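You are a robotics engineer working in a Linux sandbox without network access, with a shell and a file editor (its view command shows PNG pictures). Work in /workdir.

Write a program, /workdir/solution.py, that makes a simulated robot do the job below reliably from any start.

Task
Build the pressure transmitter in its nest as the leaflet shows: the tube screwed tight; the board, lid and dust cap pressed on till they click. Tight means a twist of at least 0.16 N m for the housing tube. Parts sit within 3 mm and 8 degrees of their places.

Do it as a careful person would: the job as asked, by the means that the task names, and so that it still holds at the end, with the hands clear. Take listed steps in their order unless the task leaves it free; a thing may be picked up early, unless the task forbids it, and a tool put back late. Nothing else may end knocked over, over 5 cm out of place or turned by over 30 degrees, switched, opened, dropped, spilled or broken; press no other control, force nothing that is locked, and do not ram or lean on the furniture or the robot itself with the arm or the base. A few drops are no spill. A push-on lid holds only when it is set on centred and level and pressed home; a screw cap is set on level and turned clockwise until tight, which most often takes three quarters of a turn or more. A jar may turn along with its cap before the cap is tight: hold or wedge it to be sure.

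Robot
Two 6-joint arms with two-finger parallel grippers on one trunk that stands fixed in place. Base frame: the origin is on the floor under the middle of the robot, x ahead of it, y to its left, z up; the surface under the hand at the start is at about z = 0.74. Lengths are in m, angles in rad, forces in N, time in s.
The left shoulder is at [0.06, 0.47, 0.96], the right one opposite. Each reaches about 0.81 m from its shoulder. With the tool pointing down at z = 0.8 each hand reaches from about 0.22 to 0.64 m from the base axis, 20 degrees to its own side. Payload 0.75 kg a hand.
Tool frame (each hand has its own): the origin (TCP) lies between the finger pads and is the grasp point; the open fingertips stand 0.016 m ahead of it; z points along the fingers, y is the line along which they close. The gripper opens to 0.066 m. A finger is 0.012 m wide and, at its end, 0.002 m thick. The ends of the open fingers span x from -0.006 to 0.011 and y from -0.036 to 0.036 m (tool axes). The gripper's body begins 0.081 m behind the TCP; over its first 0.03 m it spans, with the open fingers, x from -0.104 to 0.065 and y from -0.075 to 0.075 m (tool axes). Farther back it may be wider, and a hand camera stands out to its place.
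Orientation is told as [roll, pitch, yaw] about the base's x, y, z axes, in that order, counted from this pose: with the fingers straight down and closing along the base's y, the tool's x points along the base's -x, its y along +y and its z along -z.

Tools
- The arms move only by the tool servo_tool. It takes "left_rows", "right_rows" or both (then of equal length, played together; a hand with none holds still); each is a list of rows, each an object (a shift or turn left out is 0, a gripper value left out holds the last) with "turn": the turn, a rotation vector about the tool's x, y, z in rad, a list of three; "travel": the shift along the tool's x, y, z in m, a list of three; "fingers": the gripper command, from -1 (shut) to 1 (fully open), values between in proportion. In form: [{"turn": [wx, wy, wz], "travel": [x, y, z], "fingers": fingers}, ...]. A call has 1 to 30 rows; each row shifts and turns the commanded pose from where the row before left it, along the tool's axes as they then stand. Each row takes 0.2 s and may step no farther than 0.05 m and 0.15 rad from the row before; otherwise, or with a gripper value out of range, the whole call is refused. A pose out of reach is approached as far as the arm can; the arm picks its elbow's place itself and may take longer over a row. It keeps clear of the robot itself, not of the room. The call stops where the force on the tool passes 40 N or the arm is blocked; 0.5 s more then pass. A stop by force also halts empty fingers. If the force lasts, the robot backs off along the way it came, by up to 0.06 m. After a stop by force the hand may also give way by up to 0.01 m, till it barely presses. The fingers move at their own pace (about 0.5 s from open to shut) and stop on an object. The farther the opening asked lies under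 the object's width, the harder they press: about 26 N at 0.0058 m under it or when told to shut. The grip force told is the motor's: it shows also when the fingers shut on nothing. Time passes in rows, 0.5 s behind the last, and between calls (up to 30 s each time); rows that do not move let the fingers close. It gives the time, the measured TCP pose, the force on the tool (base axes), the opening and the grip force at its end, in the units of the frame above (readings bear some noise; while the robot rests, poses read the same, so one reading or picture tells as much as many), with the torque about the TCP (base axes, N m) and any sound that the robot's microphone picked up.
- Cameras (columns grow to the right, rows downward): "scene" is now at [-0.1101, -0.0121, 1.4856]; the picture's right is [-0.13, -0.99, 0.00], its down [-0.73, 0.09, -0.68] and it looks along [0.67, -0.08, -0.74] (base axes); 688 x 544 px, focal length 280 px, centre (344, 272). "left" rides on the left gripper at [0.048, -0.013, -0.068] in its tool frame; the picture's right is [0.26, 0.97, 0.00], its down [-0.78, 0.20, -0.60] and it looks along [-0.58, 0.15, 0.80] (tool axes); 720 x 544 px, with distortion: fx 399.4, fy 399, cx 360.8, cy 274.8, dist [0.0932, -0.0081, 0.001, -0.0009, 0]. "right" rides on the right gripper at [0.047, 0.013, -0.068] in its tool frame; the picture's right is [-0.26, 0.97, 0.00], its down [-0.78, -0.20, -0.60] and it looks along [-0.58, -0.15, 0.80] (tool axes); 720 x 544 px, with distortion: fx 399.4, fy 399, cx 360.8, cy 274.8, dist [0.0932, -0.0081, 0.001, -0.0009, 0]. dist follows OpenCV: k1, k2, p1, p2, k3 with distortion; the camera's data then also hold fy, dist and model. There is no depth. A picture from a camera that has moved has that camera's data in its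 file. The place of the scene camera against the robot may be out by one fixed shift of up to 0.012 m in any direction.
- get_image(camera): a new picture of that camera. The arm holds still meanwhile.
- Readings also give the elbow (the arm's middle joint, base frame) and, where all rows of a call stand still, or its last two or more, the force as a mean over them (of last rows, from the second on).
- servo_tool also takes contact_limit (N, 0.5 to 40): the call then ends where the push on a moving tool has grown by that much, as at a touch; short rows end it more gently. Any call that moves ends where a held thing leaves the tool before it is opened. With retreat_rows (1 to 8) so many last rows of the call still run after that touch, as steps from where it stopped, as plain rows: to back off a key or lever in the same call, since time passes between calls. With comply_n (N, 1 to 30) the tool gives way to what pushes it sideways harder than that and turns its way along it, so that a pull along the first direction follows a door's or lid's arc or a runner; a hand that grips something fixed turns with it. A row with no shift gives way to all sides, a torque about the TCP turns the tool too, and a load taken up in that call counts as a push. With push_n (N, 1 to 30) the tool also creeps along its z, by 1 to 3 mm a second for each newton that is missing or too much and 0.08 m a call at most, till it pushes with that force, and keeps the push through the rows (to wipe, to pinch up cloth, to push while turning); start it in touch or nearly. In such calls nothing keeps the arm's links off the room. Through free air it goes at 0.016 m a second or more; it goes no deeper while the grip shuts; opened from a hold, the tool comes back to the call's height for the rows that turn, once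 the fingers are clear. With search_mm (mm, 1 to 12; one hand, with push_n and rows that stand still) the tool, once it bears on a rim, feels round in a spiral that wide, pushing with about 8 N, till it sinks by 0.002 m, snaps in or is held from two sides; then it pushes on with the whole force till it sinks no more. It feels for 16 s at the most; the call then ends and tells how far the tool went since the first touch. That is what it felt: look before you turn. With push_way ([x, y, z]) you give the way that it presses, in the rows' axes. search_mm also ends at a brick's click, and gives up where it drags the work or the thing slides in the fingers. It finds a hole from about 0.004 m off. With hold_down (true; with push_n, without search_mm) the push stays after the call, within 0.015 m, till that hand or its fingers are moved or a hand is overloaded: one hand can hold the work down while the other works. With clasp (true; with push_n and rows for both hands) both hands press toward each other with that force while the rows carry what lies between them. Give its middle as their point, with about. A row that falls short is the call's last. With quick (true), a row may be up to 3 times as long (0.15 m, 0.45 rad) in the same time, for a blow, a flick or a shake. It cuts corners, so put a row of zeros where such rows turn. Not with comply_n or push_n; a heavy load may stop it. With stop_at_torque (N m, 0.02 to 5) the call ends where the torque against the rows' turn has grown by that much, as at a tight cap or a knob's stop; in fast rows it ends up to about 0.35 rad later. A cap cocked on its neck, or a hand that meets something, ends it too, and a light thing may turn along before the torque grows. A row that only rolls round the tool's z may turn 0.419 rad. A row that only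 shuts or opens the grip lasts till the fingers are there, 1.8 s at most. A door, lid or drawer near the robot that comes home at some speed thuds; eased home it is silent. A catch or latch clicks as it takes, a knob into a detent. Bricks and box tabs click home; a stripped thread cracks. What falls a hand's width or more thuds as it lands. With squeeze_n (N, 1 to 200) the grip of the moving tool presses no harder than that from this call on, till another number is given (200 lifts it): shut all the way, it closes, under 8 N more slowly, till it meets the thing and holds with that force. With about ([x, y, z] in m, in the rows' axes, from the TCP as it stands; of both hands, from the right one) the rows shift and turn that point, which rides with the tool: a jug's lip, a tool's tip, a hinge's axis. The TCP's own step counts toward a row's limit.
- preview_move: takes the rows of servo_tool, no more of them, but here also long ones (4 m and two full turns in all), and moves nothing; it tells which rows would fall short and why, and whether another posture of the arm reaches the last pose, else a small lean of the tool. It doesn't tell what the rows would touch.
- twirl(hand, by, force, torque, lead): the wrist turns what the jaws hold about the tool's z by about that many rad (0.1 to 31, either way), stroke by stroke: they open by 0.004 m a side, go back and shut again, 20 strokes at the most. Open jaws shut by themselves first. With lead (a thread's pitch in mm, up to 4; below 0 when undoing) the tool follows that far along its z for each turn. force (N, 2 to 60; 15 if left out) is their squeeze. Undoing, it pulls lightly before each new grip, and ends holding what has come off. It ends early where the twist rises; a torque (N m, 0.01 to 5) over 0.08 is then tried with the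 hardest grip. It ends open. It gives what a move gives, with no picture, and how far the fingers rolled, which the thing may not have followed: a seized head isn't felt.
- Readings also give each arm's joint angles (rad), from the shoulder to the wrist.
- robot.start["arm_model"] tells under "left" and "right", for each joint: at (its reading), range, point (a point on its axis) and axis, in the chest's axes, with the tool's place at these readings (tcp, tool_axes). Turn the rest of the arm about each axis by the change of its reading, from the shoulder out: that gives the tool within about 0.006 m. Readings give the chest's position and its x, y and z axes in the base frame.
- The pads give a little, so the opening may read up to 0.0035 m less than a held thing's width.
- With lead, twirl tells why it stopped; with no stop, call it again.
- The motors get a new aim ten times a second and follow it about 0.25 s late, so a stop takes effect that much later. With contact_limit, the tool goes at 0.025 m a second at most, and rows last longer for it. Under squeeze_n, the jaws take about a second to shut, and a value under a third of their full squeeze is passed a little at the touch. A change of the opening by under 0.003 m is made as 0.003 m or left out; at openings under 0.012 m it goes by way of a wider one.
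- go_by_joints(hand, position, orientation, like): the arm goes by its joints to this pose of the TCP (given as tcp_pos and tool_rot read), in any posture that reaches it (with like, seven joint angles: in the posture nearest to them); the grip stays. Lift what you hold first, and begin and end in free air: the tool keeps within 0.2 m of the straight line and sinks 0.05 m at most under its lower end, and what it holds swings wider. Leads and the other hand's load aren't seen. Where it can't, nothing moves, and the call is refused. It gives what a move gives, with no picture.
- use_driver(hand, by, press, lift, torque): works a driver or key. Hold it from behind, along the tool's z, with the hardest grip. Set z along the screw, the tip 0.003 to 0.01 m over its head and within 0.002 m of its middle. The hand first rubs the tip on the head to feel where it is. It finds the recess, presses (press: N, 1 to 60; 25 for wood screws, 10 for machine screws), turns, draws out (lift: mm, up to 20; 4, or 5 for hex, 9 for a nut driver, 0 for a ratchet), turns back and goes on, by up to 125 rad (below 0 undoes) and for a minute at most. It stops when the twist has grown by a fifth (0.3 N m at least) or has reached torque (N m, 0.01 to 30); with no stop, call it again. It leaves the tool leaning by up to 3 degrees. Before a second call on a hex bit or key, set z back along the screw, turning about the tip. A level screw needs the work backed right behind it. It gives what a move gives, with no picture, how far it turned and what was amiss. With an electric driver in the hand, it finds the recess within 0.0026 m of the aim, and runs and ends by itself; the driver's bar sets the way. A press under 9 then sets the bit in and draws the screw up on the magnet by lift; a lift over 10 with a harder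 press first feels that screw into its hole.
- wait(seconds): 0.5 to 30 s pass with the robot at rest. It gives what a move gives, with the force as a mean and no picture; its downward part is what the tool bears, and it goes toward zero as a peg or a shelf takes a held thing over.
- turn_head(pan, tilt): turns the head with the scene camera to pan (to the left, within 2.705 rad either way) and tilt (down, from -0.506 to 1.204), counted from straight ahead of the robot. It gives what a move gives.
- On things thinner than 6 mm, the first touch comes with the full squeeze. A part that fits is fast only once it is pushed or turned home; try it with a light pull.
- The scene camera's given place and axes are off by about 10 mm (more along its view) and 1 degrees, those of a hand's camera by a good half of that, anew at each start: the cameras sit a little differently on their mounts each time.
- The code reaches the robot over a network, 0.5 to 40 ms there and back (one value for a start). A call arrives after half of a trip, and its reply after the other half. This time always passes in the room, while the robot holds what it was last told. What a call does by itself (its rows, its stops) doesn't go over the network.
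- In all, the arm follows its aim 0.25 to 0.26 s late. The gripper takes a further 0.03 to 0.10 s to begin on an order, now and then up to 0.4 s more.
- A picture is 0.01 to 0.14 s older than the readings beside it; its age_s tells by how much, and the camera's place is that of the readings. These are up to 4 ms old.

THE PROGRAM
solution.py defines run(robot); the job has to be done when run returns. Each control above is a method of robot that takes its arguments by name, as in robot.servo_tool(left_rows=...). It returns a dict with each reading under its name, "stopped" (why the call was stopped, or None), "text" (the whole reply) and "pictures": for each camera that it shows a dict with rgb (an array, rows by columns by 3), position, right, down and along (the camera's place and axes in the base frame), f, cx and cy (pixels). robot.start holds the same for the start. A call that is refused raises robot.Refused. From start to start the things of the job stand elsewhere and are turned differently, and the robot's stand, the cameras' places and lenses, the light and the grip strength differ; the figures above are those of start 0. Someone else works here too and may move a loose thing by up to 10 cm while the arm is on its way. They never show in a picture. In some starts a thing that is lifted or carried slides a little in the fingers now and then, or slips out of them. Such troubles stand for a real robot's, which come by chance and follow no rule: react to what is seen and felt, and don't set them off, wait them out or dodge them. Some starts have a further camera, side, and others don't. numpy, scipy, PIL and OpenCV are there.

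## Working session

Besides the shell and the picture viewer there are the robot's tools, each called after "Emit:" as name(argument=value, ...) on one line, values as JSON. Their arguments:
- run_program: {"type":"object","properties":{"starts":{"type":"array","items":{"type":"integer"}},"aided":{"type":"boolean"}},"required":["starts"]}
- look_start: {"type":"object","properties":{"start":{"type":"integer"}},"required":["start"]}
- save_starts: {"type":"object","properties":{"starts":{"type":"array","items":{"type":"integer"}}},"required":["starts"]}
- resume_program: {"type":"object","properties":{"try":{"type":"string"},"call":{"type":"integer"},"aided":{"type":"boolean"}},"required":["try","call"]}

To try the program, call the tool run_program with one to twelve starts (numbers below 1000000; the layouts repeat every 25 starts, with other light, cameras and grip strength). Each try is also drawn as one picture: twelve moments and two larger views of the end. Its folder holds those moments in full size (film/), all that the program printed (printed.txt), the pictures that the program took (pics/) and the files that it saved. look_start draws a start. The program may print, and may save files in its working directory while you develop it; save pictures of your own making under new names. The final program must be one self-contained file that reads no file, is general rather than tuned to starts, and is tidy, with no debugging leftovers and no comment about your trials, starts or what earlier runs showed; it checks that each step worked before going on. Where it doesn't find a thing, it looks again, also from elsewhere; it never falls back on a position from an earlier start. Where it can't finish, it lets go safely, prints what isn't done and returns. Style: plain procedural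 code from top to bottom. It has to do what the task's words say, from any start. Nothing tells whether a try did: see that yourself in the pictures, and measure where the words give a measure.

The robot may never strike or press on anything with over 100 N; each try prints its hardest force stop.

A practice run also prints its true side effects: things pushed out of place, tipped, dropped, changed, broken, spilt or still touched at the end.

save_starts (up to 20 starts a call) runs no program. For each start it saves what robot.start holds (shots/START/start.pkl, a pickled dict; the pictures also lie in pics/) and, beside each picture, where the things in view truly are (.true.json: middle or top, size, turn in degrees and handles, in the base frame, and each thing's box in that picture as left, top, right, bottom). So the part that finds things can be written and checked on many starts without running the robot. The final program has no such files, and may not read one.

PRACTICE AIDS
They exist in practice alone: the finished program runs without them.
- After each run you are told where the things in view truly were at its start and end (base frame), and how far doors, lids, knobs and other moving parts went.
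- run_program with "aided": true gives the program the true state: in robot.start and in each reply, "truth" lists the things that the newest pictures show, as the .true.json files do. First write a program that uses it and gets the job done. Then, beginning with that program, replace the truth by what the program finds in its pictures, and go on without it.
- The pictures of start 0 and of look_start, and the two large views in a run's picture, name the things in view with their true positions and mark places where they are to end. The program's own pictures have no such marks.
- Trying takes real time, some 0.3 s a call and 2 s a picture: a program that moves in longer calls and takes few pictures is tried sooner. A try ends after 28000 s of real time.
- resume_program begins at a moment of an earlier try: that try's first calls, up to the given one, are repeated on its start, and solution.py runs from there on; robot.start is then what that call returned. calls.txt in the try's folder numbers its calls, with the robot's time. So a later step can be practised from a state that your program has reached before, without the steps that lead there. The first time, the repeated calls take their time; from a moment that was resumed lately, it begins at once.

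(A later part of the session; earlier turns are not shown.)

```bash
cd /workdir && cat src/10_head.py src/20_shapes.py src/30_arm.py src/35_room.py
```

```text
"""Builds the pressure transmitter in its nest.

The arms are first calibrated on the nest, which is screwed to the bench. Each part is then found, gripped,
measured in the fingers by both hand cameras, set on the stack and checked there. Poses are 4x4 matrices in the
base frame, in metres; shapes are given in millimetres.
"""
import contextlib
import functools
import itertools
from types import SimpleNamespace

import cv2
import numpy as np
from scipy.optimize import least_squares
from scipy.spatial import ConvexHull
from scipy.spatial.transform import Rotation

MM = 0.001
DEG = np.pi / 180
BENCH = 0.74
HANDS = ("left", "right")
OTHER = {"left": "right", "right": "left"}
SIDE = {"left": 1, "right": -1}
UP = np.array([0.0, 0.0, 1.0])

state = SimpleNamespace()


class Stuck(Exception):
    """The job cannot go on."""


class Lost(Exception):
    """The part in work is not where it was thought to be."""


# ---------------------------------------------------------------- poses

def turn(vector):
    return cv2.Rodrigues(np.array(vector, float))[0]


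def frame(axes=np.eye(3), place=(0, 0, 0)):
    pose = np.eye(4)
    pose[:3, :3], pose[:3, 3] = axes, place
    return pose


def inverse(pose):
    return frame(pose[:3, :3].T, -pose[:3, :3].T @ pose[:3, 3])


def apply(pose, points):
    return np.asarray(points) @ pose[:3, :3].T + pose[:3, 3]


def shift(x=0.0, y=0.0, z=0.0):
    return frame(place=(x, y, z))


def spin(angle):
    return frame(turn([0, 0, angle]))


def nudge(change):
    """The pose of a shift and a rotation vector."""
    return frame(turn(change[3:6]), change[:3])


def change_of(pose):
    return np.r_[pose[:3, 3], Rotation.from_matrix(pose[:3, :3]).as_rotvec()]


def blend(start, end, share):
    rotation = change_of(inverse(start) @ end)[3:]
    return frame(start[:3, :3] @ turn(rotation * share), start[:3, 3] + share * (end[:3, 3] - start[:3, 3]))


def yaw_of(pose):
    return np.arctan2(pose[1, 0], pose[0, 0])


def wrap(angle, period=2 * np.pi):
    return (angle + period / 2) % period - period / 2


def lean_of(pose):
    return np.arccos(np.clip(pose[2, 2], -1, 1))


def about(point, pose):
    """A motion that is made about a point instead of the origin."""
    return shift(*point) @ pose @ shift(*-point)


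# ---------------------------------------------------------------- shapes

def lathe(profile, sides=36, at=(0, 0), phase=0.0):
    """The corners of a round solid, from (diameter, height) pairs."""
    a = phase + np.arange(sides) * 2 * np.pi / sides
    return np.vstack([np.c_[at[0] + d / 2 * np.cos(a), at[1] + d / 2 * np.sin(a), np.full(sides, z)]
                      for d, z in profile])


def disc(diameter, low, high, sides=36, at=(0, 0)):
    return lathe([(diameter, low), (diameter, high)], sides, at)


def hexagon(*profile):
    """A six-sided solid, from (width across flats, height) pairs."""
    return lathe([(flats / np.cos(30 * DEG), z) for flats, z in profile], 6, phase=30 * DEG)


def block(xs, ys, zs):
    return np.array(list(itertools.product(xs, ys, zs)), float)


def shape(*solids, crease=56):
    """A union of convex solids: their face planes, and each edge with the two faces that meet in it.

    Edges show in a picture on the outline, and where the faces meet at more than the crease angle.
    """
    ends, faces, planes = [], [], []
    for corners in solids:
        hull = ConvexHull(corners * MM)
        equations = hull.equations
        planes.append(equations[np.unique(equations.round(6), axis=0, return_index=True)[1]])
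        for i, j in np.ndindex(hull.neighbors.shape):
            k = hull.neighbors[i, j]
            if k > i and equations[i, :3] @ equations[k, :3] < 0.9999:
                ends.append(hull.points[np.delete(hull.simplices[i], j)])
                faces.append(equations[[i, k]])
    faces = np.array(faces)
    corners = np.vstack(solids) * MM
    middle = (corners.min(0) + corners.max(0)) / 2
    return SimpleNamespace(solids=[s * MM for s in solids], corners=corners, planes=planes, ends=np.array(ends),
                           faces=faces, sharp=(faces[:, 0, :3] * faces[:, 1, :3]).sum(1) < np.cos(crease * DEG),
                           middle=middle, radius=np.linalg.norm(corners - middle, axis=1).max())


SHAPES = {
    "nest": shape(block((-54.9, 54.9), (-42, 42), (0, 8.2)), hexagon((59.1, 8.2), (59.1, 35.2)),
                  hexagon((41.7, 35.2), (41.7, 35.23)),
                  *[disc(9.6, 8.2, 11.5, 16, (x, y)) for x in (-45, 45) for y in (-32, 32)]),
    "holder": shape(block((-65, 65), (-30, 30), (0, 21.6)), disc(22.4, 21.6, 21.63, 24, (-36, 0)),
                    disc(15.9, 21.6, 30, 20, (10, 0)), disc(11, 30, 34.5, 20, (10, 0)),
                    block((30, 60), (-6, 6), (21.6, 30.4))),
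    "port": shape(disc(20.8, 0, 17.9), hexagon((39.4, 17.9), (41.4, 19.2), (41.4, 32.9), (39.4, 34.2)),
                  lathe([(34.2, 34.2), (34.2, 42.9), (31.8, 44)]), lathe([(12.2, 44), (12.2, 50.8), (9.6, 52.2)], 24),
                  disc(2.6, 52.2, 52.23, 12), crease=40),
    "gasket": shape(lathe([(17.6 + 4.4 * np.cos(a), 2.2 + 2.2 * np.sin(a)) for a in np.arange(-3, 4) * 30 * DEG])),
    "cell": shape(lathe([(25.9, 0), (25.9, 13), (24.7, 13.6)]), disc(16.8, 13.6, 13.63), disc(8, 13.63, 13.66, 24),
                  disc(12.6, -0.03, 0, 24)),
    "carrier": shape(disc(31.9, 0, 10.9), disc(26.4, -0.03, 0),
                     *[block((9.5 * s, 14.7 * s), (-3.95, 3.95), (10.9, 24.8)) for s in (-1, 1)]),
    "board": shape(block((-12, 12), (-0.8, 0.8), (0, 37.6))),
    "tube": shape(lathe([(41.5, 0), (41.5, 11.4), (40, 12)]), disc(40, 12, 80), disc(34, 80, 80.03),
                  disc(35, -0.03, 0)),
    "lid": shape(disc(32, 0, 6.9), lathe([(39.7, 6.9), (39.7, 15.3), (36.8, 17)]),
                 lathe([(11.9, 17), (11.9, 28), (10.4, 28.8)], 24)),
    "cap": shape(lathe([(18.9, 0), (18.9, 0.9), (17.2, 14.7), (15.6, 15.7)]), disc(12.8, -0.03, 0, 24)),
    "finger": shape(np.array([[-1.5, 0, 17], [8.5, 0, 17.8], [-1.5, 2, 17], [8.5, 2, 17.5], [-26, 7, -50],
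                              [36, 7, -50], [-26, 30, -50], [36, 32, -50], [14.3, 17.3, -15]])),
}

# The three straight edges that the hand's camera sees of a fingertip, in the tool frame with the fingers shut.
TIP_EDGES = MM * np.array([[(0.5, -0.09, 17.25), (6.5, 0.03, 17.48)], [(-3.31, 0.24, 13.8), (-13.69, 3.13, -15)],
                           [(8.29, 3.11, 14.55), (12.94, 13.05, -8.4)]])

# ---------------------------------------------------------------- arms
# Joints: waist, shoulder, elbow, forearm roll, wrist pitch, wrist roll, counted alike for both arms.

SHOULDER = {hand: np.array([0.06, 0.47 * SIDE[hand], 0.96]) for hand in HANDS}
UPPER_ARM, FOREARM, HAND_LENGTH = np.array([0.05955, 0, 0.3]), 0.3, 0.2
DOWN = np.diag([-1.0, 1.0, -1.0])
FLANGE = turn([0, -np.pi / 2, 0]) @ DOWN
LOWEST = np.array([-1.8, -1.0, 0.47, -2.6, 0.22, -2.9])
HIGHEST = np.array([1.8, 1.19, 2.9, 2.6, 2.1, 2.9])
STIFFNESS = np.array([250.0, 280.0, 230.0, 25.0, 45.0, 10.0])
MIRROR = {hand: np.array([-side, 1, 1, -side, 1, -side]) for hand, side in SIDE.items()}
OPEN = 0.066
PINCH = np.array([3.5, 0, 16]) * MM


def chain(hand, joints):
    """The tool's pose, the joints' axes and a point on each."""
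    axes, points = [], []
    rotation, place = np.eye(3), SHOULDER[hand]
    links = (np.zeros(3), UPPER_ARM, [FOREARM, 0, 0], np.zeros(3), np.zeros(3), [HAND_LENGTH, 0, 0])
    for axis, angle, link in zip((2, 1, 1, 0, 1, 0), joints - [0, 0, np.pi / 2, 0, 0, 0], links):
        axes.append(rotation[:, axis])
        points.append(place)
        rotation = rotation @ turn(np.eye(3)[axis] * angle)
        place = place + rotation @ link
    return frame(rotation @ FLANGE, place), np.array(axes), np.array(points)


def jacobian(hand, joints, point):
    _, axes, points = chain(hand, joints)
    return np.vstack([np.cross(axes, point - points).T, axes.T])


def solve_joints(hand, poses):
    """The joint angles for one tool pose or many; out of reach the elbow reads 0."""
    wrist = poses[..., :3, 3] - HAND_LENGTH * poses[..., :3, 2] - SHOULDER[hand]
    waist = np.arctan2(wrist[..., 1], wrist[..., 0])
    span, upper = np.linalg.norm(wrist, axis=-1), np.linalg.norm(UPPER_ARM)
    bend = np.arccos(np.clip((span ** 2 - upper ** 2 - FOREARM ** 2) / (2 * upper * FOREARM), -1, 1))
    crook = np.arctan2(UPPER_ARM[0], UPPER_ARM[2])
    shoulder = np.arccos(wrist[..., 2] / span) - crook - np.arctan2(FOREARM * np.sin(bend),
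                                                                    upper + FOREARM * np.cos(bend))
    elbow = bend + crook
    forearm = Rotation.from_euler("ZY", np.c_[waist.ravel(), (shoulder + elbow).ravel() - np.pi / 2]).inv()
    m = forearm.as_matrix().reshape(waist.shape + (3, 3)) @ poses[..., :3, :3] @ FLANGE.T
    return np.stack([waist, shoulder, np.where(bend > 0, elbow, 0), np.arctan2(m[..., 1, 0], -m[..., 2, 0]),
                     np.arccos(np.clip(m[..., 0, 0], -1, 1)), np.arctan2(m[..., 0, 1], m[..., 0, 2])], -1)


def levers(hand, joints):
    """How far the hand's weight hangs out from each joint."""
    tool = chain(hand, joints)[0]
    return -jacobian(hand, joints, apply(tool, [0, 0, -0.12]))[2]


def true_joints(hand, joints, errors=None):
    """The links' angles at these motor readings: each is off by a constant and sags with its lever."""
    errors = state.errors[hand] if errors is None else errors
    return joints + errors[:6] + errors[6:12] * (levers(hand, joints) - [0, 0.4, 0.25, 0, 0, 0])


def motor_joints(hand, tool):
    joints = solve_joints(hand, tool)
    motors = joints - state.errors[hand][:6]
    return np.clip(motors - (true_joints(hand, motors) - joints), -3, HIGHEST + 0.03)


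def read_pose(reply, hand):
    return frame(Rotation.from_euler("xyz", reply[hand + "_tool_rot"]).as_matrix() @ DOWN, reply[hand + "_tcp_pos"])


def read_joints(hand):
    """The motors' angles: their coarse readings, refined by the tool's pose."""
    joints = np.delete(state.reply[hand + "_joint angles"], 2) * MIRROR[hand]
    rough, read = chain(hand, joints)[0], read_pose(state.reply, hand)
    miss = np.r_[read[:3, 3] - rough[:3, 3], change_of(read @ inverse(rough))[3:]]
    weights = np.array([8, 8, 8, 0.6, 0.6, 0.6])
    rates = weights[:, None] * jacobian(hand, joints, rough[:3, 3])
    return joints + np.linalg.solve(rates.T @ rates + np.eye(6), rates.T @ (weights * miss))


def tool_pose(hand):
    return chain(hand, true_joints(hand, read_joints(hand)))[0]


def opening(hand):
    return state.reply[hand + "_opening"]


def reachable(hand, poses):
    joints = solve_joints(hand, poses) - state.errors[hand][:6]
    return ((joints > LOWEST) & (joints < HIGHEST)).all(-1)


def bearing(hand, point):
    return np.arctan2(point[1] - SHOULDER[hand][1], point[0] - SHOULDER[hand][0])


def slanted(heading, slant, place=(0, 0, 0)):
    """A tool pose whose fingers lean from straight down toward a heading, the camera behind them."""
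    return frame(turn([0, 0, heading]) @ turn([0, -slant, 0]) @ DOWN, place)


def play(hand, aims, step=0.03, fingers=None, **options):
    """Sends the motors through these joint aims. The commanded pose is kept track of."""
    rows, joints = [], state.aim[hand]
    pose = chain(hand, joints)[0]
    for aim in aims:
        count = 1
        while True:
            poses = [chain(hand, joints + (aim - joints) * (i + 1) / count)[0] for i in range(count)]
            moves = np.array([change_of(inverse(a) @ b) for a, b in zip([pose] + poses, poses)])
            excess = max(np.linalg.norm(moves[:, :3], axis=1).max() / step,
                         np.linalg.norm(moves[:, 3:], axis=1).max() / min(0.14, 6 * step))
            if excess <= 1:
                break
            count = int(np.ceil(count * excess))
        rows += [{"travel": move[:3].tolist(), "turn": move[3:].tolist()} for move in moves]
        joints, pose = aim, poses[-1]
    if fingers is not None:
        rows[0]["fingers"] = float(np.clip(2 * fingers / OPEN - 1, -1, 1))
    state.aim[hand], way = joints, joints - state.aim[hand]
    for first in range(0, len(rows), 30):
        state.reply = state.robot.servo_tool(**{hand + "_rows": rows[first:first + 30]}, **options)
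        state.clicks += any(sound in state.reply["text"].partition("heard:")[2] for sound in ("snap", "click"))
        if state.reply["stopped"]:
            state.aim[hand] = read_joints(hand)
            if "left the tool" in state.reply["stopped"] and hand in state.held:
                raise Lost
            return False
        if "out of reach" in state.reply["text"]:
            state.aim[hand] = aim_for(hand, read_joints(hand), way)
            return False
    return True


def give(hand, joints, force):
    """How far the joints yield to a force on the fingertips."""
    return jacobian(hand, joints, apply(chain(hand, joints)[0], PINCH))[:3].T @ force / STIFFNESS


def lags(hand, joints):
    """How far each joint trails its aim while it slides backward (row 0) and forward (row 1)."""
    lever = levers(hand, joints)
    weight = PARTS[state.held[hand][0]].weight if hand in state.held else 0
    return (MM * np.array([[3, 72 * lever[1], 16, 3.5, 6, 4.5], [-2.5, 14 * lever[1], -3, -3.5, -6, -4.5]])
            + give(hand, joints, -weight * UP) + state.lag_change[hand])


def learn_lags(hand, goal, way):
    miss = np.clip(read_joints(hand) - goal, -5 * MM, 5 * MM)
    state.lag_change[hand] = np.clip(state.lag_change[hand] + 0.3 * np.array([miss * (way < 0), miss * (way > 0)]),
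                                     -15 * MM, 15 * MM)


def aim_for(hand, goal, way):
    """An aim that leads each moving joint by its friction, and leaves the others in the middle of their play."""
    back, forward = lags(hand, goal)
    return goal - (back + forward + np.sign(way) * (forward - back)) / 2


def follow(hand, goals, step=0.03, **options):
    """Takes the motors through these joint goals."""
    aims = [aim_for(hand, goal, goal - last) for last, goal in zip([read_joints(hand)] + goals, goals)]
    return play(hand, aims + aims[-1:], step, **options)


def glide(hand, goal, step=0.03, **options):
    """Moves the tool along a straight line."""
    start = tool_pose(hand)
    move = change_of(inverse(start) @ goal)
    count = int(max(np.linalg.norm(move[:3]) / step, np.linalg.norm(move[3:]) / min(0.14, 6 * step)) * 1.15) + 1
    return follow(hand, [motor_joints(hand, blend(start, goal, (i + 1) / count)) for i in range(count)], step,
                  **options)


def miss_of(hand, goal, point):
    """The shift of a point of the tool, and the turn, that are left to a goal pose."""
    tool = tool_pose(hand)
    return np.r_[apply(goal, point) - apply(tool, point), change_of(goal @ inverse(tool))[3:]]


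def inch(hand, goal, point, push=0.0, learn=True):
    """One small step, with a push downward. Joints that would hardly move stay, and the others make up for them."""
    joints = read_joints(hand)
    weights = 1 / (MM * np.array([0.15, 0.15, 0.5, 8, 8, 8]))
    rates = weights[:, None] * jacobian(hand, true_joints(hand, joints), apply(tool_pose(hand), point))
    miss = weights * np.clip(miss_of(hand, goal, point), *np.outer([-1, 1], np.repeat([8 * MM, 5 * DEG], 3)))
    free = np.ones(6, bool)
    for least in ([0, 0, 8, 0, 0, 0], [1.2, 1.5, 0, 0, 0, 0], [0, 0, 0, 1, 1, 6], np.zeros(6)):
        move = np.zeros(6)
        move[free] = np.linalg.lstsq(rates[:, free], miss, rcond=None)[0]
        free &= np.abs(move) >= MM * np.array(least)
    aim = aim_for(hand, joints + move, move) + give(hand, joints, -push * UP)
    done = play(hand, [aim, aim])
    if done and learn:
        learn_lags(hand, joints + move, move)
    return done


def settle(hand, goal, point=PINCH, within=0.6 * MM, tries=10):
    """Brings a point of the tool to rest on its goal. Each try scatters anew, so the wish is eased as they go."""
    def there():
        return np.linalg.norm(miss_of(hand, goal, point) * [1, 1, 0.4, 0.02, 0.02, 0.02]) < within * (1 + count / tries)

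    for count in range(tries):
        if there() and bear(hand, 0) and there():
            break
        if not inch(hand, goal, point):
            return False
    return np.linalg.norm(miss_of(hand, goal, point)[:3]) < 4 * MM


def bear(hand, push, torque=0.0):
    """Stays in place, bearing down with a force and twisting clockwise about the upright with a torque."""
    joints = read_joints(hand)
    yielded = give(hand, joints, -push * UP) - chain(hand, joints)[1][:, 2] * torque / STIFFNESS
    return play(hand, [aim_for(hand, joints, np.where(np.abs(yielded) > 2 * MM, yielded, 0)) + yielded] * 3)


def set_fingers(hand, width, squeeze=200):
    return play(hand, [state.aim[hand]], fingers=width, squeeze_n=squeeze)


def swing(hand, goal):
    """Goes by the joints through free air. This also fixes the commanded pose anew."""
    joints = motor_joints(hand, goal)
    joints = joints - lags(hand, joints).mean(0)
    pose = chain(hand, joints)[0]
    try:
        state.reply = state.robot.go_by_joints(
            hand=hand, position=pose[:3, 3].tolist(), like=np.insert(joints * MIRROR[hand], 2, 0).tolist(),
            orientation=Rotation.from_matrix(pose[:3, :3] @ DOWN).as_euler("xyz").tolist())
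    except state.robot.Refused:
        return follow(hand, [joints])
    state.aim[hand] = read_joints(hand) if state.reply["stopped"] else joints
    return not state.reply["stopped"]


# ---------------------------------------------------------------- keeping clear
# The room is a map of heights over the bench. It includes the plate on which the arms stand.

CELL, MAP_CORNER, MAP_SIZE = 2 * MM, np.array([0.0, -0.8]), (500, 800)
CLUTTER = 0.065
PLATE_FRONT, PLATE_HEIGHT = 0.174, 0.1


def along_edges(solid, gap):
    return np.vstack([np.linspace(a, b, int(np.linalg.norm(b - a) / gap) + 2) for a, b in solid.ends])


FINGER_POINTS = along_edges(SHAPES["finger"], 9 * MM)
BODY_POINTS = along_edges(shape(block((-30, 36), (-75, 75), (-110, -81)), block((-105, -55), (-22, 22), (-135, -88)),
                                block((36, 66), (-26, 26), (-95, -64)), block((-35, 35), (-35, 35), (-230, -110))),
                          25 * MM)


def height_at(heights, places):
    cells = np.clip(np.rint((places[..., :2] - MAP_CORNER) / CELL).astype(int), 0, np.array(MAP_SIZE) - 1)
    return heights[cells[..., 0], cells[..., 1]]


def disc_of(radius, cell=CELL):
    return cv2.getStructuringElement(cv2.MORPH_ELLIPSE, (2 * int(round(radius / cell)) + 1,) * 2)


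def finger_poses(tool, width):
    return [tool @ frame(np.diag([1.0, side, 1.0]), (0, side * width / 2, 0)) for side in (-1, 1)]


def finger_points(*widths):
    return np.vstack([apply(pose, FINGER_POINTS) for width in widths for pose in finger_poses(np.eye(4), width)])


def hand_points(width):
    return np.vstack([finger_points(width), BODY_POINTS])


def height_map(skip=(), beside=None, floor=0.0):
    """The heights of the furniture, of the things but those skipped, and of the arm that another moves beside."""
    solids = [apply(pose, solid) for name, pose in state.things.items() if name not in skip
              for solid in SHAPES[name].solids]
    if beside:
        tool = tool_pose(beside)
        arm = [end + block((-1, 1), (-1, 1), (0, 10)) * 0.05 for end in (SHOULDER[beside], apply(tool, [0, 0, -0.2]))]
        solids += [np.vstack(arm), apply(tool, hand_points(OPEN))]
    heights = np.zeros(MAP_SIZE, np.float32)
    for corners in sorted(solids, key=lambda corners: corners[:, 2].max()):
        cells = np.rint((corners[:, :2] - MAP_CORNER) / CELL).astype(np.int32)
        cv2.fillConvexPoly(heights, cv2.convexHull(cells[:, ::-1].copy()), corners[:, 2].max() - BENCH)
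    return np.maximum(np.maximum(heights, state.furniture), floor)


def headroom(heights, poses, points, margin):
    """How far these points of the tool stay above what lies within a margin beside them, for each pose."""
    heights = cv2.dilate(heights, disc_of(margin))
    poses, points = poses.astype(np.float32), points.astype(np.float32)
    places = points @ np.swapaxes(poses[..., :3, :3], -1, -2) + poses[..., None, :3, 3]
    rows, columns = (np.clip((places[..., i] - float(MAP_CORNER[i])) / CELL + 0.5, 0, MAP_SIZE[i] - 1).astype(np.int16)
                     for i in (0, 1))
    return (places[..., 2] - BENCH - heights[rows, columns]).min(-1)


def moving_points(hand):
    points = hand_points(opening(hand))
    if hand in state.held:
        name, in_tool = state.held[hand]
        points = np.vstack([points, apply(in_tool, SHAPES[name].corners)])
    return points


def raised(hand, pose, lift):
    """A pose that is lifted, and drawn in as far as is needed to stay in reach."""
    out = bearing(hand, pose[:3, 3])
    for draw in np.linspace(0, 0.6, 5) * lift:
        lifted = shift(-draw * np.cos(out), -draw * np.sin(out), lift) @ pose
        if motor_joints(hand, lifted)[2] > LOWEST[2] + 0.1:
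            break
    return lifted


def travel(hand, goal, floor=CLUTTER):
    """Goes to a pose over everything in the way. The way is lifted at both ends as far as is needed."""
    heights, points = height_map(beside=OTHER[hand], floor=floor), moving_points(hand)
    start, best = tool_pose(hand), None
    for lifts in sorted(itertools.product((0, 0.015, 0.03, 0.05, 0.08, 0.12, 0.17), repeat=2), key=sum):
        ends = [raised(hand, pose, lift) for pose, lift in zip((start, goal), lifts)]
        way = np.linspace(*(motor_joints(hand, end) for end in ends), 20)
        poses = np.array([chain(hand, true_joints(hand, joints))[0] for joints in way])
        room = headroom(heights, poses, points, 12 * MM).min()
        if way[:, 2].min() > LOWEST[2] - 0.15 and (best is None or room > best[0] + MM):
            best = room, ends
            if room > 10 * MM:
                break
    if best is None or best[0] < 0:
        return False
    first, last = best[1]
    stops = blend(start, first, 0.5), first, last, blend(last, goal, 0.5), goal
    return follow(hand, [motor_joints(hand, pose) for pose in stops])


def parking(hand):
    return slanted(-0.15 * SIDE[hand], 0, (0.3, 0.45 * SIDE[hand], 1.0))


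def park(*hands):
    for hand in hands:
        if np.linalg.norm(tool_pose(hand)[:3, 3] - parking(hand)[:3, 3]) > 0.03 and travel(hand, parking(hand)):
            swing(hand, parking(hand))
```

```bash
cd /workdir && cat src/40_vision.py src/45_colour.py
```

```text
# ---------------------------------------------------------------- fitting shapes to pictures

def project(view, points):
    """The pixels of points that are given in the camera's frame."""
    depth = np.maximum(points[..., 2], MM)
    x, y = np.clip(points[..., 0] / depth, -2, 2), np.clip(points[..., 1] / depth, -2, 2)
    k1, k2, p1, p2, _ = view.dist
    r = x * x + y * y
    scale = 1 + k1 * r + k2 * r * r
    return np.stack([x * scale + 2 * p1 * x * y + p2 * (r + 2 * x * x),
                     y * scale + p1 * (r + 2 * y * y) + 2 * p2 * x * y], -1) * view.focal + view.centre


def pixels_of(view, points):
    return project(view, apply(inverse(view.pose), points))


def in_picture(view, pixels):
    return ((pixels > 5) & (pixels < np.array(view.rgb.shape[1::-1]) - 6)).all(1)


def on_plane(view, pixels, height):
    """Where the rays through these pixels meet a level plane."""
    flat = ((np.array(pixels, float) - view.centre) / view.focal).reshape(-1, 1, 2)
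    flat = cv2.undistortPoints(flat, np.eye(3), view.dist)[:, 0]
    rays = np.c_[flat, np.ones(len(flat))] @ view.pose[:3, :3].T
    return view.pose[:3, 3] + rays * ((height - view.pose[2, 3]) / np.minimum(rays[:, 2:], -0.02))


def view_of(picture):
    left, _, right = np.linalg.svd(np.c_[picture["right"], picture["down"], picture["along"]])
    image = cv2.GaussianBlur(picture["rgb"].astype(np.float32), (0, 0), 0.7)
    soft = cv2.GaussianBlur(image, (0, 0), 1.0)
    return SimpleNamespace(rgb=picture["rgb"], image=image, pose=frame(left @ right, picture["position"]),
                           slopes=(cv2.Sobel(soft, -1, 1, 0) / 8, cv2.Sobel(soft, -1, 0, 1) / 8),
                           focal=np.array([picture["f"], picture.get("fy", picture["f"])]),
                           centre=np.array([picture["cx"], picture["cy"]]),
                           dist=np.array(picture.get("dist", np.zeros(5)), float), fingers=[])


def camera_pose(hand, joints, errors=None):
    errors = state.errors[hand] if errors is None else errors
    return chain(hand, true_joints(hand, joints, errors))[0] @ state.mount[hand] @ nudge(errors[12:])


def look(hand):
    """A picture of a hand's camera, with its calibrated pose and the fingers that may be in its way."""
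    view = view_of(state.robot.get_image(camera=hand)["pictures"][hand])
    view.hand, view.width = hand, opening(hand)
    view.joints = solve_joints(hand, view.pose @ inverse(state.mount[hand]))
    view.tool = chain(hand, true_joints(hand, view.joints))[0]
    view.pose = camera_pose(hand, view.joints)
    view.fingers = finger_poses(view.tool, view.width) + finger_poses(tool_pose(OTHER[hand]), opening(OTHER[hand]))
    return view


def hidden(name, pose, eye, points, margin=0.0):
    """Which points a shape hides from an eye."""
    solid, back = SHAPES[name], inverse(pose)
    eye, rays = apply(back, eye), apply(back, points) - apply(back, eye)
    length = np.linalg.norm(rays, axis=1)
    covered = np.zeros(len(points), bool)
    near = np.linalg.norm(np.cross(rays, solid.middle - eye), axis=1) < (solid.radius + margin) * length
    for planes in solid.planes if near.any() else ():
        rate = rays[near] @ planes[:, :3].T
        crossing = -(planes[:, :3] @ eye + planes[:, 3] - margin + 2e-5) / np.where(np.abs(rate) < 1e-12, 1e-12, rate)
        enter, leave = np.where(rate < 0, crossing, -9).max(1), np.where(rate >= 0, crossing, 9).min(1)
        covered[near] |= (enter < leave) & (leave > 0) & (enter < 1 - 0.2 * MM / length[near])
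    return covered


def outline(view, name, pose, others=(), gap=3.0):
    """Points along the edges of a shape that a camera can see, and the edges' directions."""
    solid, eye = SHAPES[name], view.pose[:3, 3]
    facing = solid.faces[..., :3] @ apply(inverse(pose), eye) + solid.faces[..., 3] > 0
    ends = apply(pose, solid.ends[(facing[:, 0] != facing[:, 1]) | (solid.sharp & facing.any(1))])
    seen = apply(inverse(view.pose), ends)
    length = np.linalg.norm(np.diff(project(view, seen), axis=1)[:, 0], axis=1) * (seen[..., 2].min(1) > 0.015)
    total = np.cumsum(length)
    along = np.arange(gap / 2, length.sum() - 1e-6, gap)
    edge = np.searchsorted(total, along)
    ways = ends[edge, 1] - ends[edge, 0]
    points = ends[edge, 1] - ways * ((total[edge] - along) / length[edge])[:, None]
    keep = in_picture(view, pixels_of(view, points))
    screens = [(name, pose, 0)] + [(n, p, 0) for n, p in others] + [("finger", p, 0.5 * MM) for p in view.fingers]
    for screen, place, margin in screens:
        keep[keep] = ~hidden(screen, place, eye, points[keep], margin)
    return points[keep], ways[keep] / np.linalg.norm(ways[keep], axis=1)[:, None]


def edge_pixels(view, points, ways):
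    """The pixels of edge points and the directions across the edges."""
    pixels = pixels_of(view, points)
    along = pixels_of(view, points + 0.1 * MM * ways) - pixels
    along /= np.linalg.norm(along, axis=1)[:, None] + 1e-12
    return pixels, np.c_[-along[:, 1], along[:, 0]]


def snap(view, pixels, across, reach):
    """How far from each pixel the best edge of the picture lies, and how clear it is (0 to 1)."""
    steps = np.arange(-reach - 1, reach + 1.01, 0.5)
    colours = 0
    for aside in (-1.3, 0, 1.3):
        grid = (pixels + aside * across[:, ::-1] * [1, -1])[:, None] + across[:, None] * steps[:, None]
        colours = colours + cv2.remap(view.image, grid.astype(np.float32), None, cv2.INTER_CUBIC,
                                      borderMode=cv2.BORDER_REPLICATE) / 3
    slope = np.linalg.norm(colours[:, 2:] - colours[:, :-2], axis=2)
    before, here, after = slope[:, :-2], slope[:, 1:-1], slope[:, 2:]
    merit = np.sqrt(here) * np.exp(-0.8 * (steps[2:-2] / reach) ** 2) * ((here >= before) & (here > after))
    best = np.arange(len(pixels)), merit.argmax(1)
    a, b, c = before[best], here[best], after[best]
    clear = np.clip((b - 3) / 6, 0, 1) * (merit[best] > 0)
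    return np.where(clear > 0, steps[2:-2][best[1]] + 0.25 * (a - c) / np.minimum(a - 2 * b + c, -1e-6), 0), clear


def edge_strength(gx, gy, across):
    """How well the picture's slopes tell of an edge that runs the expected way (0 to 1)."""
    right = np.linalg.norm(gx * across[..., :1] + gy * across[..., 1:], axis=-1)
    wrong = np.linalg.norm(gx * across[..., 1:] - gy * across[..., :1], axis=-1)
    return np.maximum(right - 1.5 * wrong, 0) / (right + 4)


def best_shift(view, pixels, across, reach, step=2):
    """The shift in the picture that lays these edges best on its own, and how well (0 to 1)."""
    if len(pixels) < 10:
        return np.zeros(2), 0.0
    steps = np.arange(-(reach // step), reach // step + 1) * step
    shifts = np.stack(np.meshgrid(steps, steps), -1).reshape(-1, 1, 2)
    at = np.clip(np.rint(pixels).astype(int) + shifts, 0, np.array(view.rgb.shape[1::-1]) - 1)
    scores = edge_strength(*(slope[at[..., 1], at[..., 0]] for slope in view.slopes), across).mean(1)
    return shifts[scores.argmax(), 0], scores.max()


def aligned(view, name, pose, turns=(-6, -3, 0, 3, 6), reach=12, others=()):
    """Turns and shifts a resting thing till its edges lie best on those of the picture. Returns (score, pose)."""
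    middle, found = apply(pose, SHAPES[name].middle), []
    for angle in turns:
        turned = about(middle, spin(angle * DEG)) @ pose
        pixel_shift, score = best_shift(view, *edge_pixels(view, *outline(view, name, turned, others, 5)), reach)
        found.append((score, shift(*(on_plane(view, [pixels_of(view, middle) + pixel_shift], middle[2])[0] - middle))
                      @ turned))
    return max(found, key=lambda pair: pair[0])


def unknown(name, pose, spread, axes=None):
    """A pose to be fitted. The spread (3 mm, 3 degrees) tells how far it may be off along and about the axes."""
    if axes is None:
        axes = frame(place=apply(pose, SHAPES[name].middle))
    return SimpleNamespace(name=name, start=pose, pose=pose, axes=axes, change=np.zeros(6),
                           spread=np.array(spread, float) * np.repeat([MM, DEG], 3))


def displace(body, change):
    body.change, body.pose = change, body.axes @ nudge(change) @ inverse(body.axes) @ body.start


def edge_rates(view, points, across, axes):
    """How fast edge points cross their edges in the picture as they move along and about the axes."""
    here = pixels_of(view, points)
    rate = np.stack([((pixels_of(view, points + 1e-6 * e) - here) * across).sum(1) * 1e6 for e in np.eye(3)], 1)
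    return np.c_[rate @ axes[:3, :3], np.cross(points - axes[:3, 3], rate) @ axes[:3, :3]]


def fit(views, bodies, reaches=(8, 5, 3, 2, 2), screens=(), camera_spread=(0.5, 0.15)):
    """Fits bodies and cameras together to the edges in the pictures.

    Each body gets its pose, the count of its edge points in view, the share of them that was found (support) and
    the covariance of its change. Returns the cameras with theirs.
    """
    cameras = [unknown(None, v.pose, np.repeat(camera_spread, 3), v.pose) for v in views]
    views = [SimpleNamespace(**vars(v)) for v in views]
    every = cameras + bodies
    slots = [slice(6 * i, 6 * i + 6) for i in range(len(every))]
    for reach in reaches:
        prior = np.concatenate([u.spread for u in every]) ** -2
        normal, pull = np.diag(prior), -prior * np.concatenate([u.change for u in every])
        for body in bodies:
            body.count, body.support = 0, 0.0
        for (view, camera, own), (body, slot) in itertools.product(zip(views, cameras, slots),
                                                                   zip(bodies, slots[len(views):])):
            view.pose = camera.pose
            others = [(b.name, b.pose) for b in bodies if b is not body] + list(screens)
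            points, ways = outline(view, body.name, body.pose, others)
            if len(points) == 0:
                continue
            pixels, across = edge_pixels(view, points, ways)
            offset, clear = snap(view, pixels, across, reach)
            rates = np.zeros((len(points), len(prior)))
            rates[:, own] = -edge_rates(view, points, across, camera.axes)
            rates[:, slot] = edge_rates(view, points, across, body.axes)
            weight = clear / (1 + (offset / (0.2 * reach + 0.1)) ** 2) / 2
            normal += rates.T @ (rates * weight[:, None])
            pull += rates.T @ (weight * offset)
            body.count += len(points)
            body.support += np.sum((clear > 0.1) & (np.abs(offset) < 1.0))
        covariance = np.linalg.inv(normal)
        step = covariance @ pull
        for u, slot in zip(every, slots):
            displace(u, u.change + step[slot])
            u.covariance = covariance[slot, slot]
    for body in bodies:
        body.support /= max(body.count, 1)
    return cameras


def likely_changes(views, body, screens, scale, count):
    """Draws many changes of a body's pose, and gives those that lay its edges best on the pictures' own."""
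    steps, rates, profiles = np.arange(-60, 61), [np.zeros((1, 6))], [np.zeros((1, 121))]
    for view in views:
        points, ways = outline(view, body.name, body.pose, screens, 6)
        if len(points):
            pixels, across = edge_pixels(view, points, ways)
            grid = (pixels[:, None] + across[:, None] * steps[:, None]).astype(np.float32)
            profiles.append(edge_strength(*(cv2.remap(s, grid, None, cv2.INTER_LINEAR) for s in view.slopes),
                                          across[:, None]))
            rates.append(edge_rates(view, points, across, body.axes))
    rates, profiles = np.vstack(rates), np.vstack(profiles)
    draws = np.random.default_rng(0).normal(size=(5000, 6)) * scale
    offsets = (draws * body.spread) @ rates.T
    scores = profiles[np.arange(len(rates)), np.clip(np.rint(offsets).astype(int), -60, 60) + 60].mean(1)
    best = []
    for _ in range(count):
        best.append(scores.argmax())
        scores[np.abs(offsets - offsets[best[-1]]).mean(1) < 2.5] = -1
    return body.change + draws[best] * body.spread


def sought(views, body, screens):
    """The body, fitted from the best of several starts within its spread."""
    tries = []
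    for change in likely_changes(views, body, screens, 1.0, 4):
        one = SimpleNamespace(**vars(body))
        displace(one, change)
        displace(one, likely_changes(views, one, screens, 0.25, 1)[0])
        fit(views, [one], (4, 3, 2, 2), screens, (0.2, 0.05))
        tries.append(one)
    return max(tries, key=lambda one: one.support - 0.004 * np.sum((one.change / one.spread) ** 2))

# ---------------------------------------------------------------- spotting things by their colour

COLOUR = {"nest": "blue or steel", "holder": "white or green", "tube": "steel", "port": "steel", "lid": "black",
          "cell": "white", "carrier": "orange", "cap": "red", "gasket": "green", "board": "green"}
# The turn about its axis after which a thing looks the same (0 for a round one), in degrees.
PERIOD = {"nest": 180, "holder": 360, "port": 60, "carrier": 180, "board": 180}
# The leans at which a thing can rest on the bench, in degrees, the likeliest first.
RESTS = {"nest": [0], "holder": [0], "port": [0, 90, 143], "gasket": [0], "cell": [0, 90, 180], "carrier": [0, 130],
         "board": [90], "tube": [90.6], "lid": [0], "cap": [0, 91, 180]}


def colour_masks(view):
    """Where each colour is seen. Colours are judged against the green mat, which takes the light's tint out."""
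    image = view.image + 4
    greenish = (image[..., 1] > 1.15 * image[..., 0]) & (image[..., 1] > 1.05 * image[..., 2]) & (image[..., 1] > 50)
    logs = np.log(image / (np.median(image[greenish], 0) if greenish.any() else 128))
    red, blue, light = logs[..., 0] - logs[..., 1], logs[..., 2] - logs[..., 1], logs.mean(2)
    grey = (red > 0.16) & (red < 0.7) & (blue < 0.4)
    masks = {"mat": (np.abs(red) < 0.16) & (np.abs(blue) < 0.16) & (light > -0.9) & (light < 0.4),
             "steel": grey * np.where(light > -1.1, 1, 0.5), "black": (light < -0.9) & (red < 0.8) & (red > -0.1),
             "white": grey * np.clip((light + 0.3) / 0.5, 0, 1), "blue": (blue > 0.4) & (red < 0.2),
             "orange": (red > 0.7) & (blue < -0.3 * red), "red": (red > 0.8) & (blue >= -0.3 * red),
             "green": (red < 0.1) & (blue < -0.14) & (light < -0.2)}
    return {name: mask.astype(np.float32) for name, mask in masks.items()}


def resting(name, lean, yaw, place):
    """The pose of a thing that lies on the bench with its middle over a place."""
    pose = spin(yaw) @ frame(turn([lean * DEG, 0, 0] if name in ("board", "carrier") else [0, lean * DEG, 0]))
    lowest = apply(pose, SHAPES[name].corners)[:, 2].min()
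    return shift(*(place[:2] - apply(pose, SHAPES[name].middle)[:2]), BENCH - lowest) @ pose


def middle_of(name, pose=None):
    return apply(state.things[name] if pose is None else pose, SHAPES[name].middle)


def leaning(pose):
    return abs(pose[2, 2]) < 0.95


def shadow(view, name, pose, corner, cell, size, height):
    """What a thing covers of a level plane, as the camera sees it."""
    eye, mask = view.pose[:3, 3], np.zeros(size, np.uint8)
    for solid in SHAPES[name].solids:
        rays = apply(pose, solid) - eye
        cells = (eye[:2] + rays[:, :2] * (height - eye[2]) / np.minimum(rays[:, 2:], -5 * MM) - corner) / cell
        cv2.fillConvexPoly(mask, cv2.convexHull(np.rint(cells[:, ::-1] * 8).astype(np.int32)), 1, shift=3)
    return mask


def from_above(view, images, corner, cell, size, height):
    """Lays pictures out on a level plane."""
    grid = np.moveaxis(np.indices(size), 0, -1) * cell + corner
    pixels = pixels_of(view, np.dstack([grid, np.full(size, height)])).astype(np.float32)
    return [cv2.remap(image, pixels, None, cv2.INTER_LINEAR) for image in images]


def spot(view, name, centre, reach, cell, leans, peaks=1):
    """Scores each way that a thing can rest at each place around a centre, by its colour and the mat around it.

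    Returns (score, pose) pairs, the best first.
    """
    if not hasattr(view, "masks"):
        view.masks = colour_masks(view)
    height, rim = BENCH + 0.012, 1.8 * SHAPES[name].radius + 10 * MM
    size, corner = tuple((2 * (np.array(reach) + rim) / cell).astype(int)), centre[:2] - reach - rim
    own = np.max([view.masks[colour] for colour in COLOUR[name].split(" or ")], 0)
    own, mat, seen = from_above(view, [own, view.masks["mat"], getattr(view, "bench", np.ones_like(own))],
                                corner, cell, size, height)
    for other, pose in [item for item in state.things.items() if item[0] != name] + [("finger", p) for p in view.fingers]:
        seen *= 1 - cv2.dilate(shadow(view, other, pose, corner, cell, size, height), disc_of(2 * cell, cell))
    found, side = [], int(2 * rim / cell)
    for lean in leans:
        period = PERIOD.get(name, 0) if lean % 180 == 0 else 360
        for yaw in np.arange(0, period or 1, 15) * DEG:
            pose = resting(name, lean, yaw, centre)
            inside = shadow(view, name, pose, centre[:2] - rim, cell, (side, side), height)
            around = cv2.dilate(inside, disc_of(5 * MM + 2 * cell, cell)) - cv2.dilate(inside, disc_of(cell, cell))
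            within, beside = (lambda image, t=t: cv2.matchTemplate(image, t / np.float32(t.sum()), cv2.TM_CCORR)
                              for t in (inside, around))
            scores = (within(own * seen) / np.maximum(within(seen), 0.7)
                      - 0.5 * beside((own + 1 - mat) * seen) / np.maximum(beside(seen), 0.7))
            for _ in range(peaks):
                peak = np.unravel_index(scores.argmax(), scores.shape)
                found.append((scores[peak], shift(*(np.array(peak) * cell - reach)) @ pose))
                cv2.circle(scores, (int(peak[1]), int(peak[0])), int(0.03 / cell), -9, -1)
    return sorted(found, key=lambda pair: -pair[0])


def survey():
    """A picture of the scene camera. Its bench mask leaves out the robot and what stands around the mat."""
    view = view_of(state.robot.get_image(camera="scene")["pictures"]["scene"])
    view.pose = shift(*state.scene_shift) @ view.pose
    view.masks = colour_masks(view)
    scale = view.focal[0] / 0.95
    other = cv2.medianBlur((view.masks["mat"] == 0).astype(np.uint8), 5)
    labels = cv2.connectedComponents(cv2.morphologyEx(other, cv2.MORPH_OPEN, disc_of(0.04 * scale, 1)))[1]
    large = np.bincount(labels.ravel()) > (0.25 * scale) ** 2
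    view.bench = 1 - cv2.dilate(((labels > 0) & large[labels]).astype(np.float32), disc_of(0.006 * scale, 1))
    return view


def map_furniture(view):
    """All that hides the far part of the mat counts as standing there; from its foot it rises like the leaflet."""
    free = from_above(view, [view.bench], MAP_CORNER, CELL, MAP_SIZE, BENCH)[0] > 0.5
    free[:int(0.55 / CELL)] = True
    depth = cv2.distanceTransform((~free).astype(np.uint8), cv2.DIST_L2, 5) * CELL
    state.furniture = np.where(free, 0, np.minimum(0.08 + 2.7 * depth, 0.28)).astype(np.float32)
    state.furniture[:int(PLATE_FRONT / CELL)] = PLATE_HEIGHT


def spot_in_scene(view, name, leans):
    return spot(view, name, np.array([0.47, 0, 0]), np.array([0.29, 0.54]), 3 * MM, leans, 3)


def aimed(hand, point, distance, slant, swivel, roll):
    """The tool pose from which a hand's camera has a point in its middle, this far beyond the fingers."""
    tool = slanted(bearing(hand, point) + swivel * DEG, slant * DEG) @ spin(roll * DEG)
    tool[:3, 3] = point - tool[:3, :3] @ apply(state.mount[hand], [0, 0, 0.084 + distance])
    return tool


def go_to_see(hand, point, distance, slant, swivel=0, roll=0, floor=0.0, sees=None):
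    """Goes to the safe viewpoint that is nearest to the wished one (and that passes a test, if one is given)."""
    changes = sorted(itertools.product((0, 0.025, 0.05, 0.09, 0.14), (0, -10, 10, -20, 20, 30),
                                       (0, -15, 15, -30, 30, -50, 50)),
                     key=lambda c: c[0] / 0.025 + abs(c[1]) / 9 + abs(c[2]) / 16)
    poses = np.array([aimed(hand, point, distance + d, slant + s, swivel + w, roll) for d, s, w in changes])
    heights = height_map(beside=OTHER[hand], floor=floor)
    if opening(hand) < OPEN - 3 * MM:
        set_fingers(hand, OPEN)
    safe = reachable(hand, poses) & (headroom(heights, poses, moving_points(hand), 15 * MM) > 12 * MM)
    for pose in itertools.islice(filter(sees or (lambda _: True), poses[safe]), 3):
        if travel(hand, pose):
            return True
    return False
```

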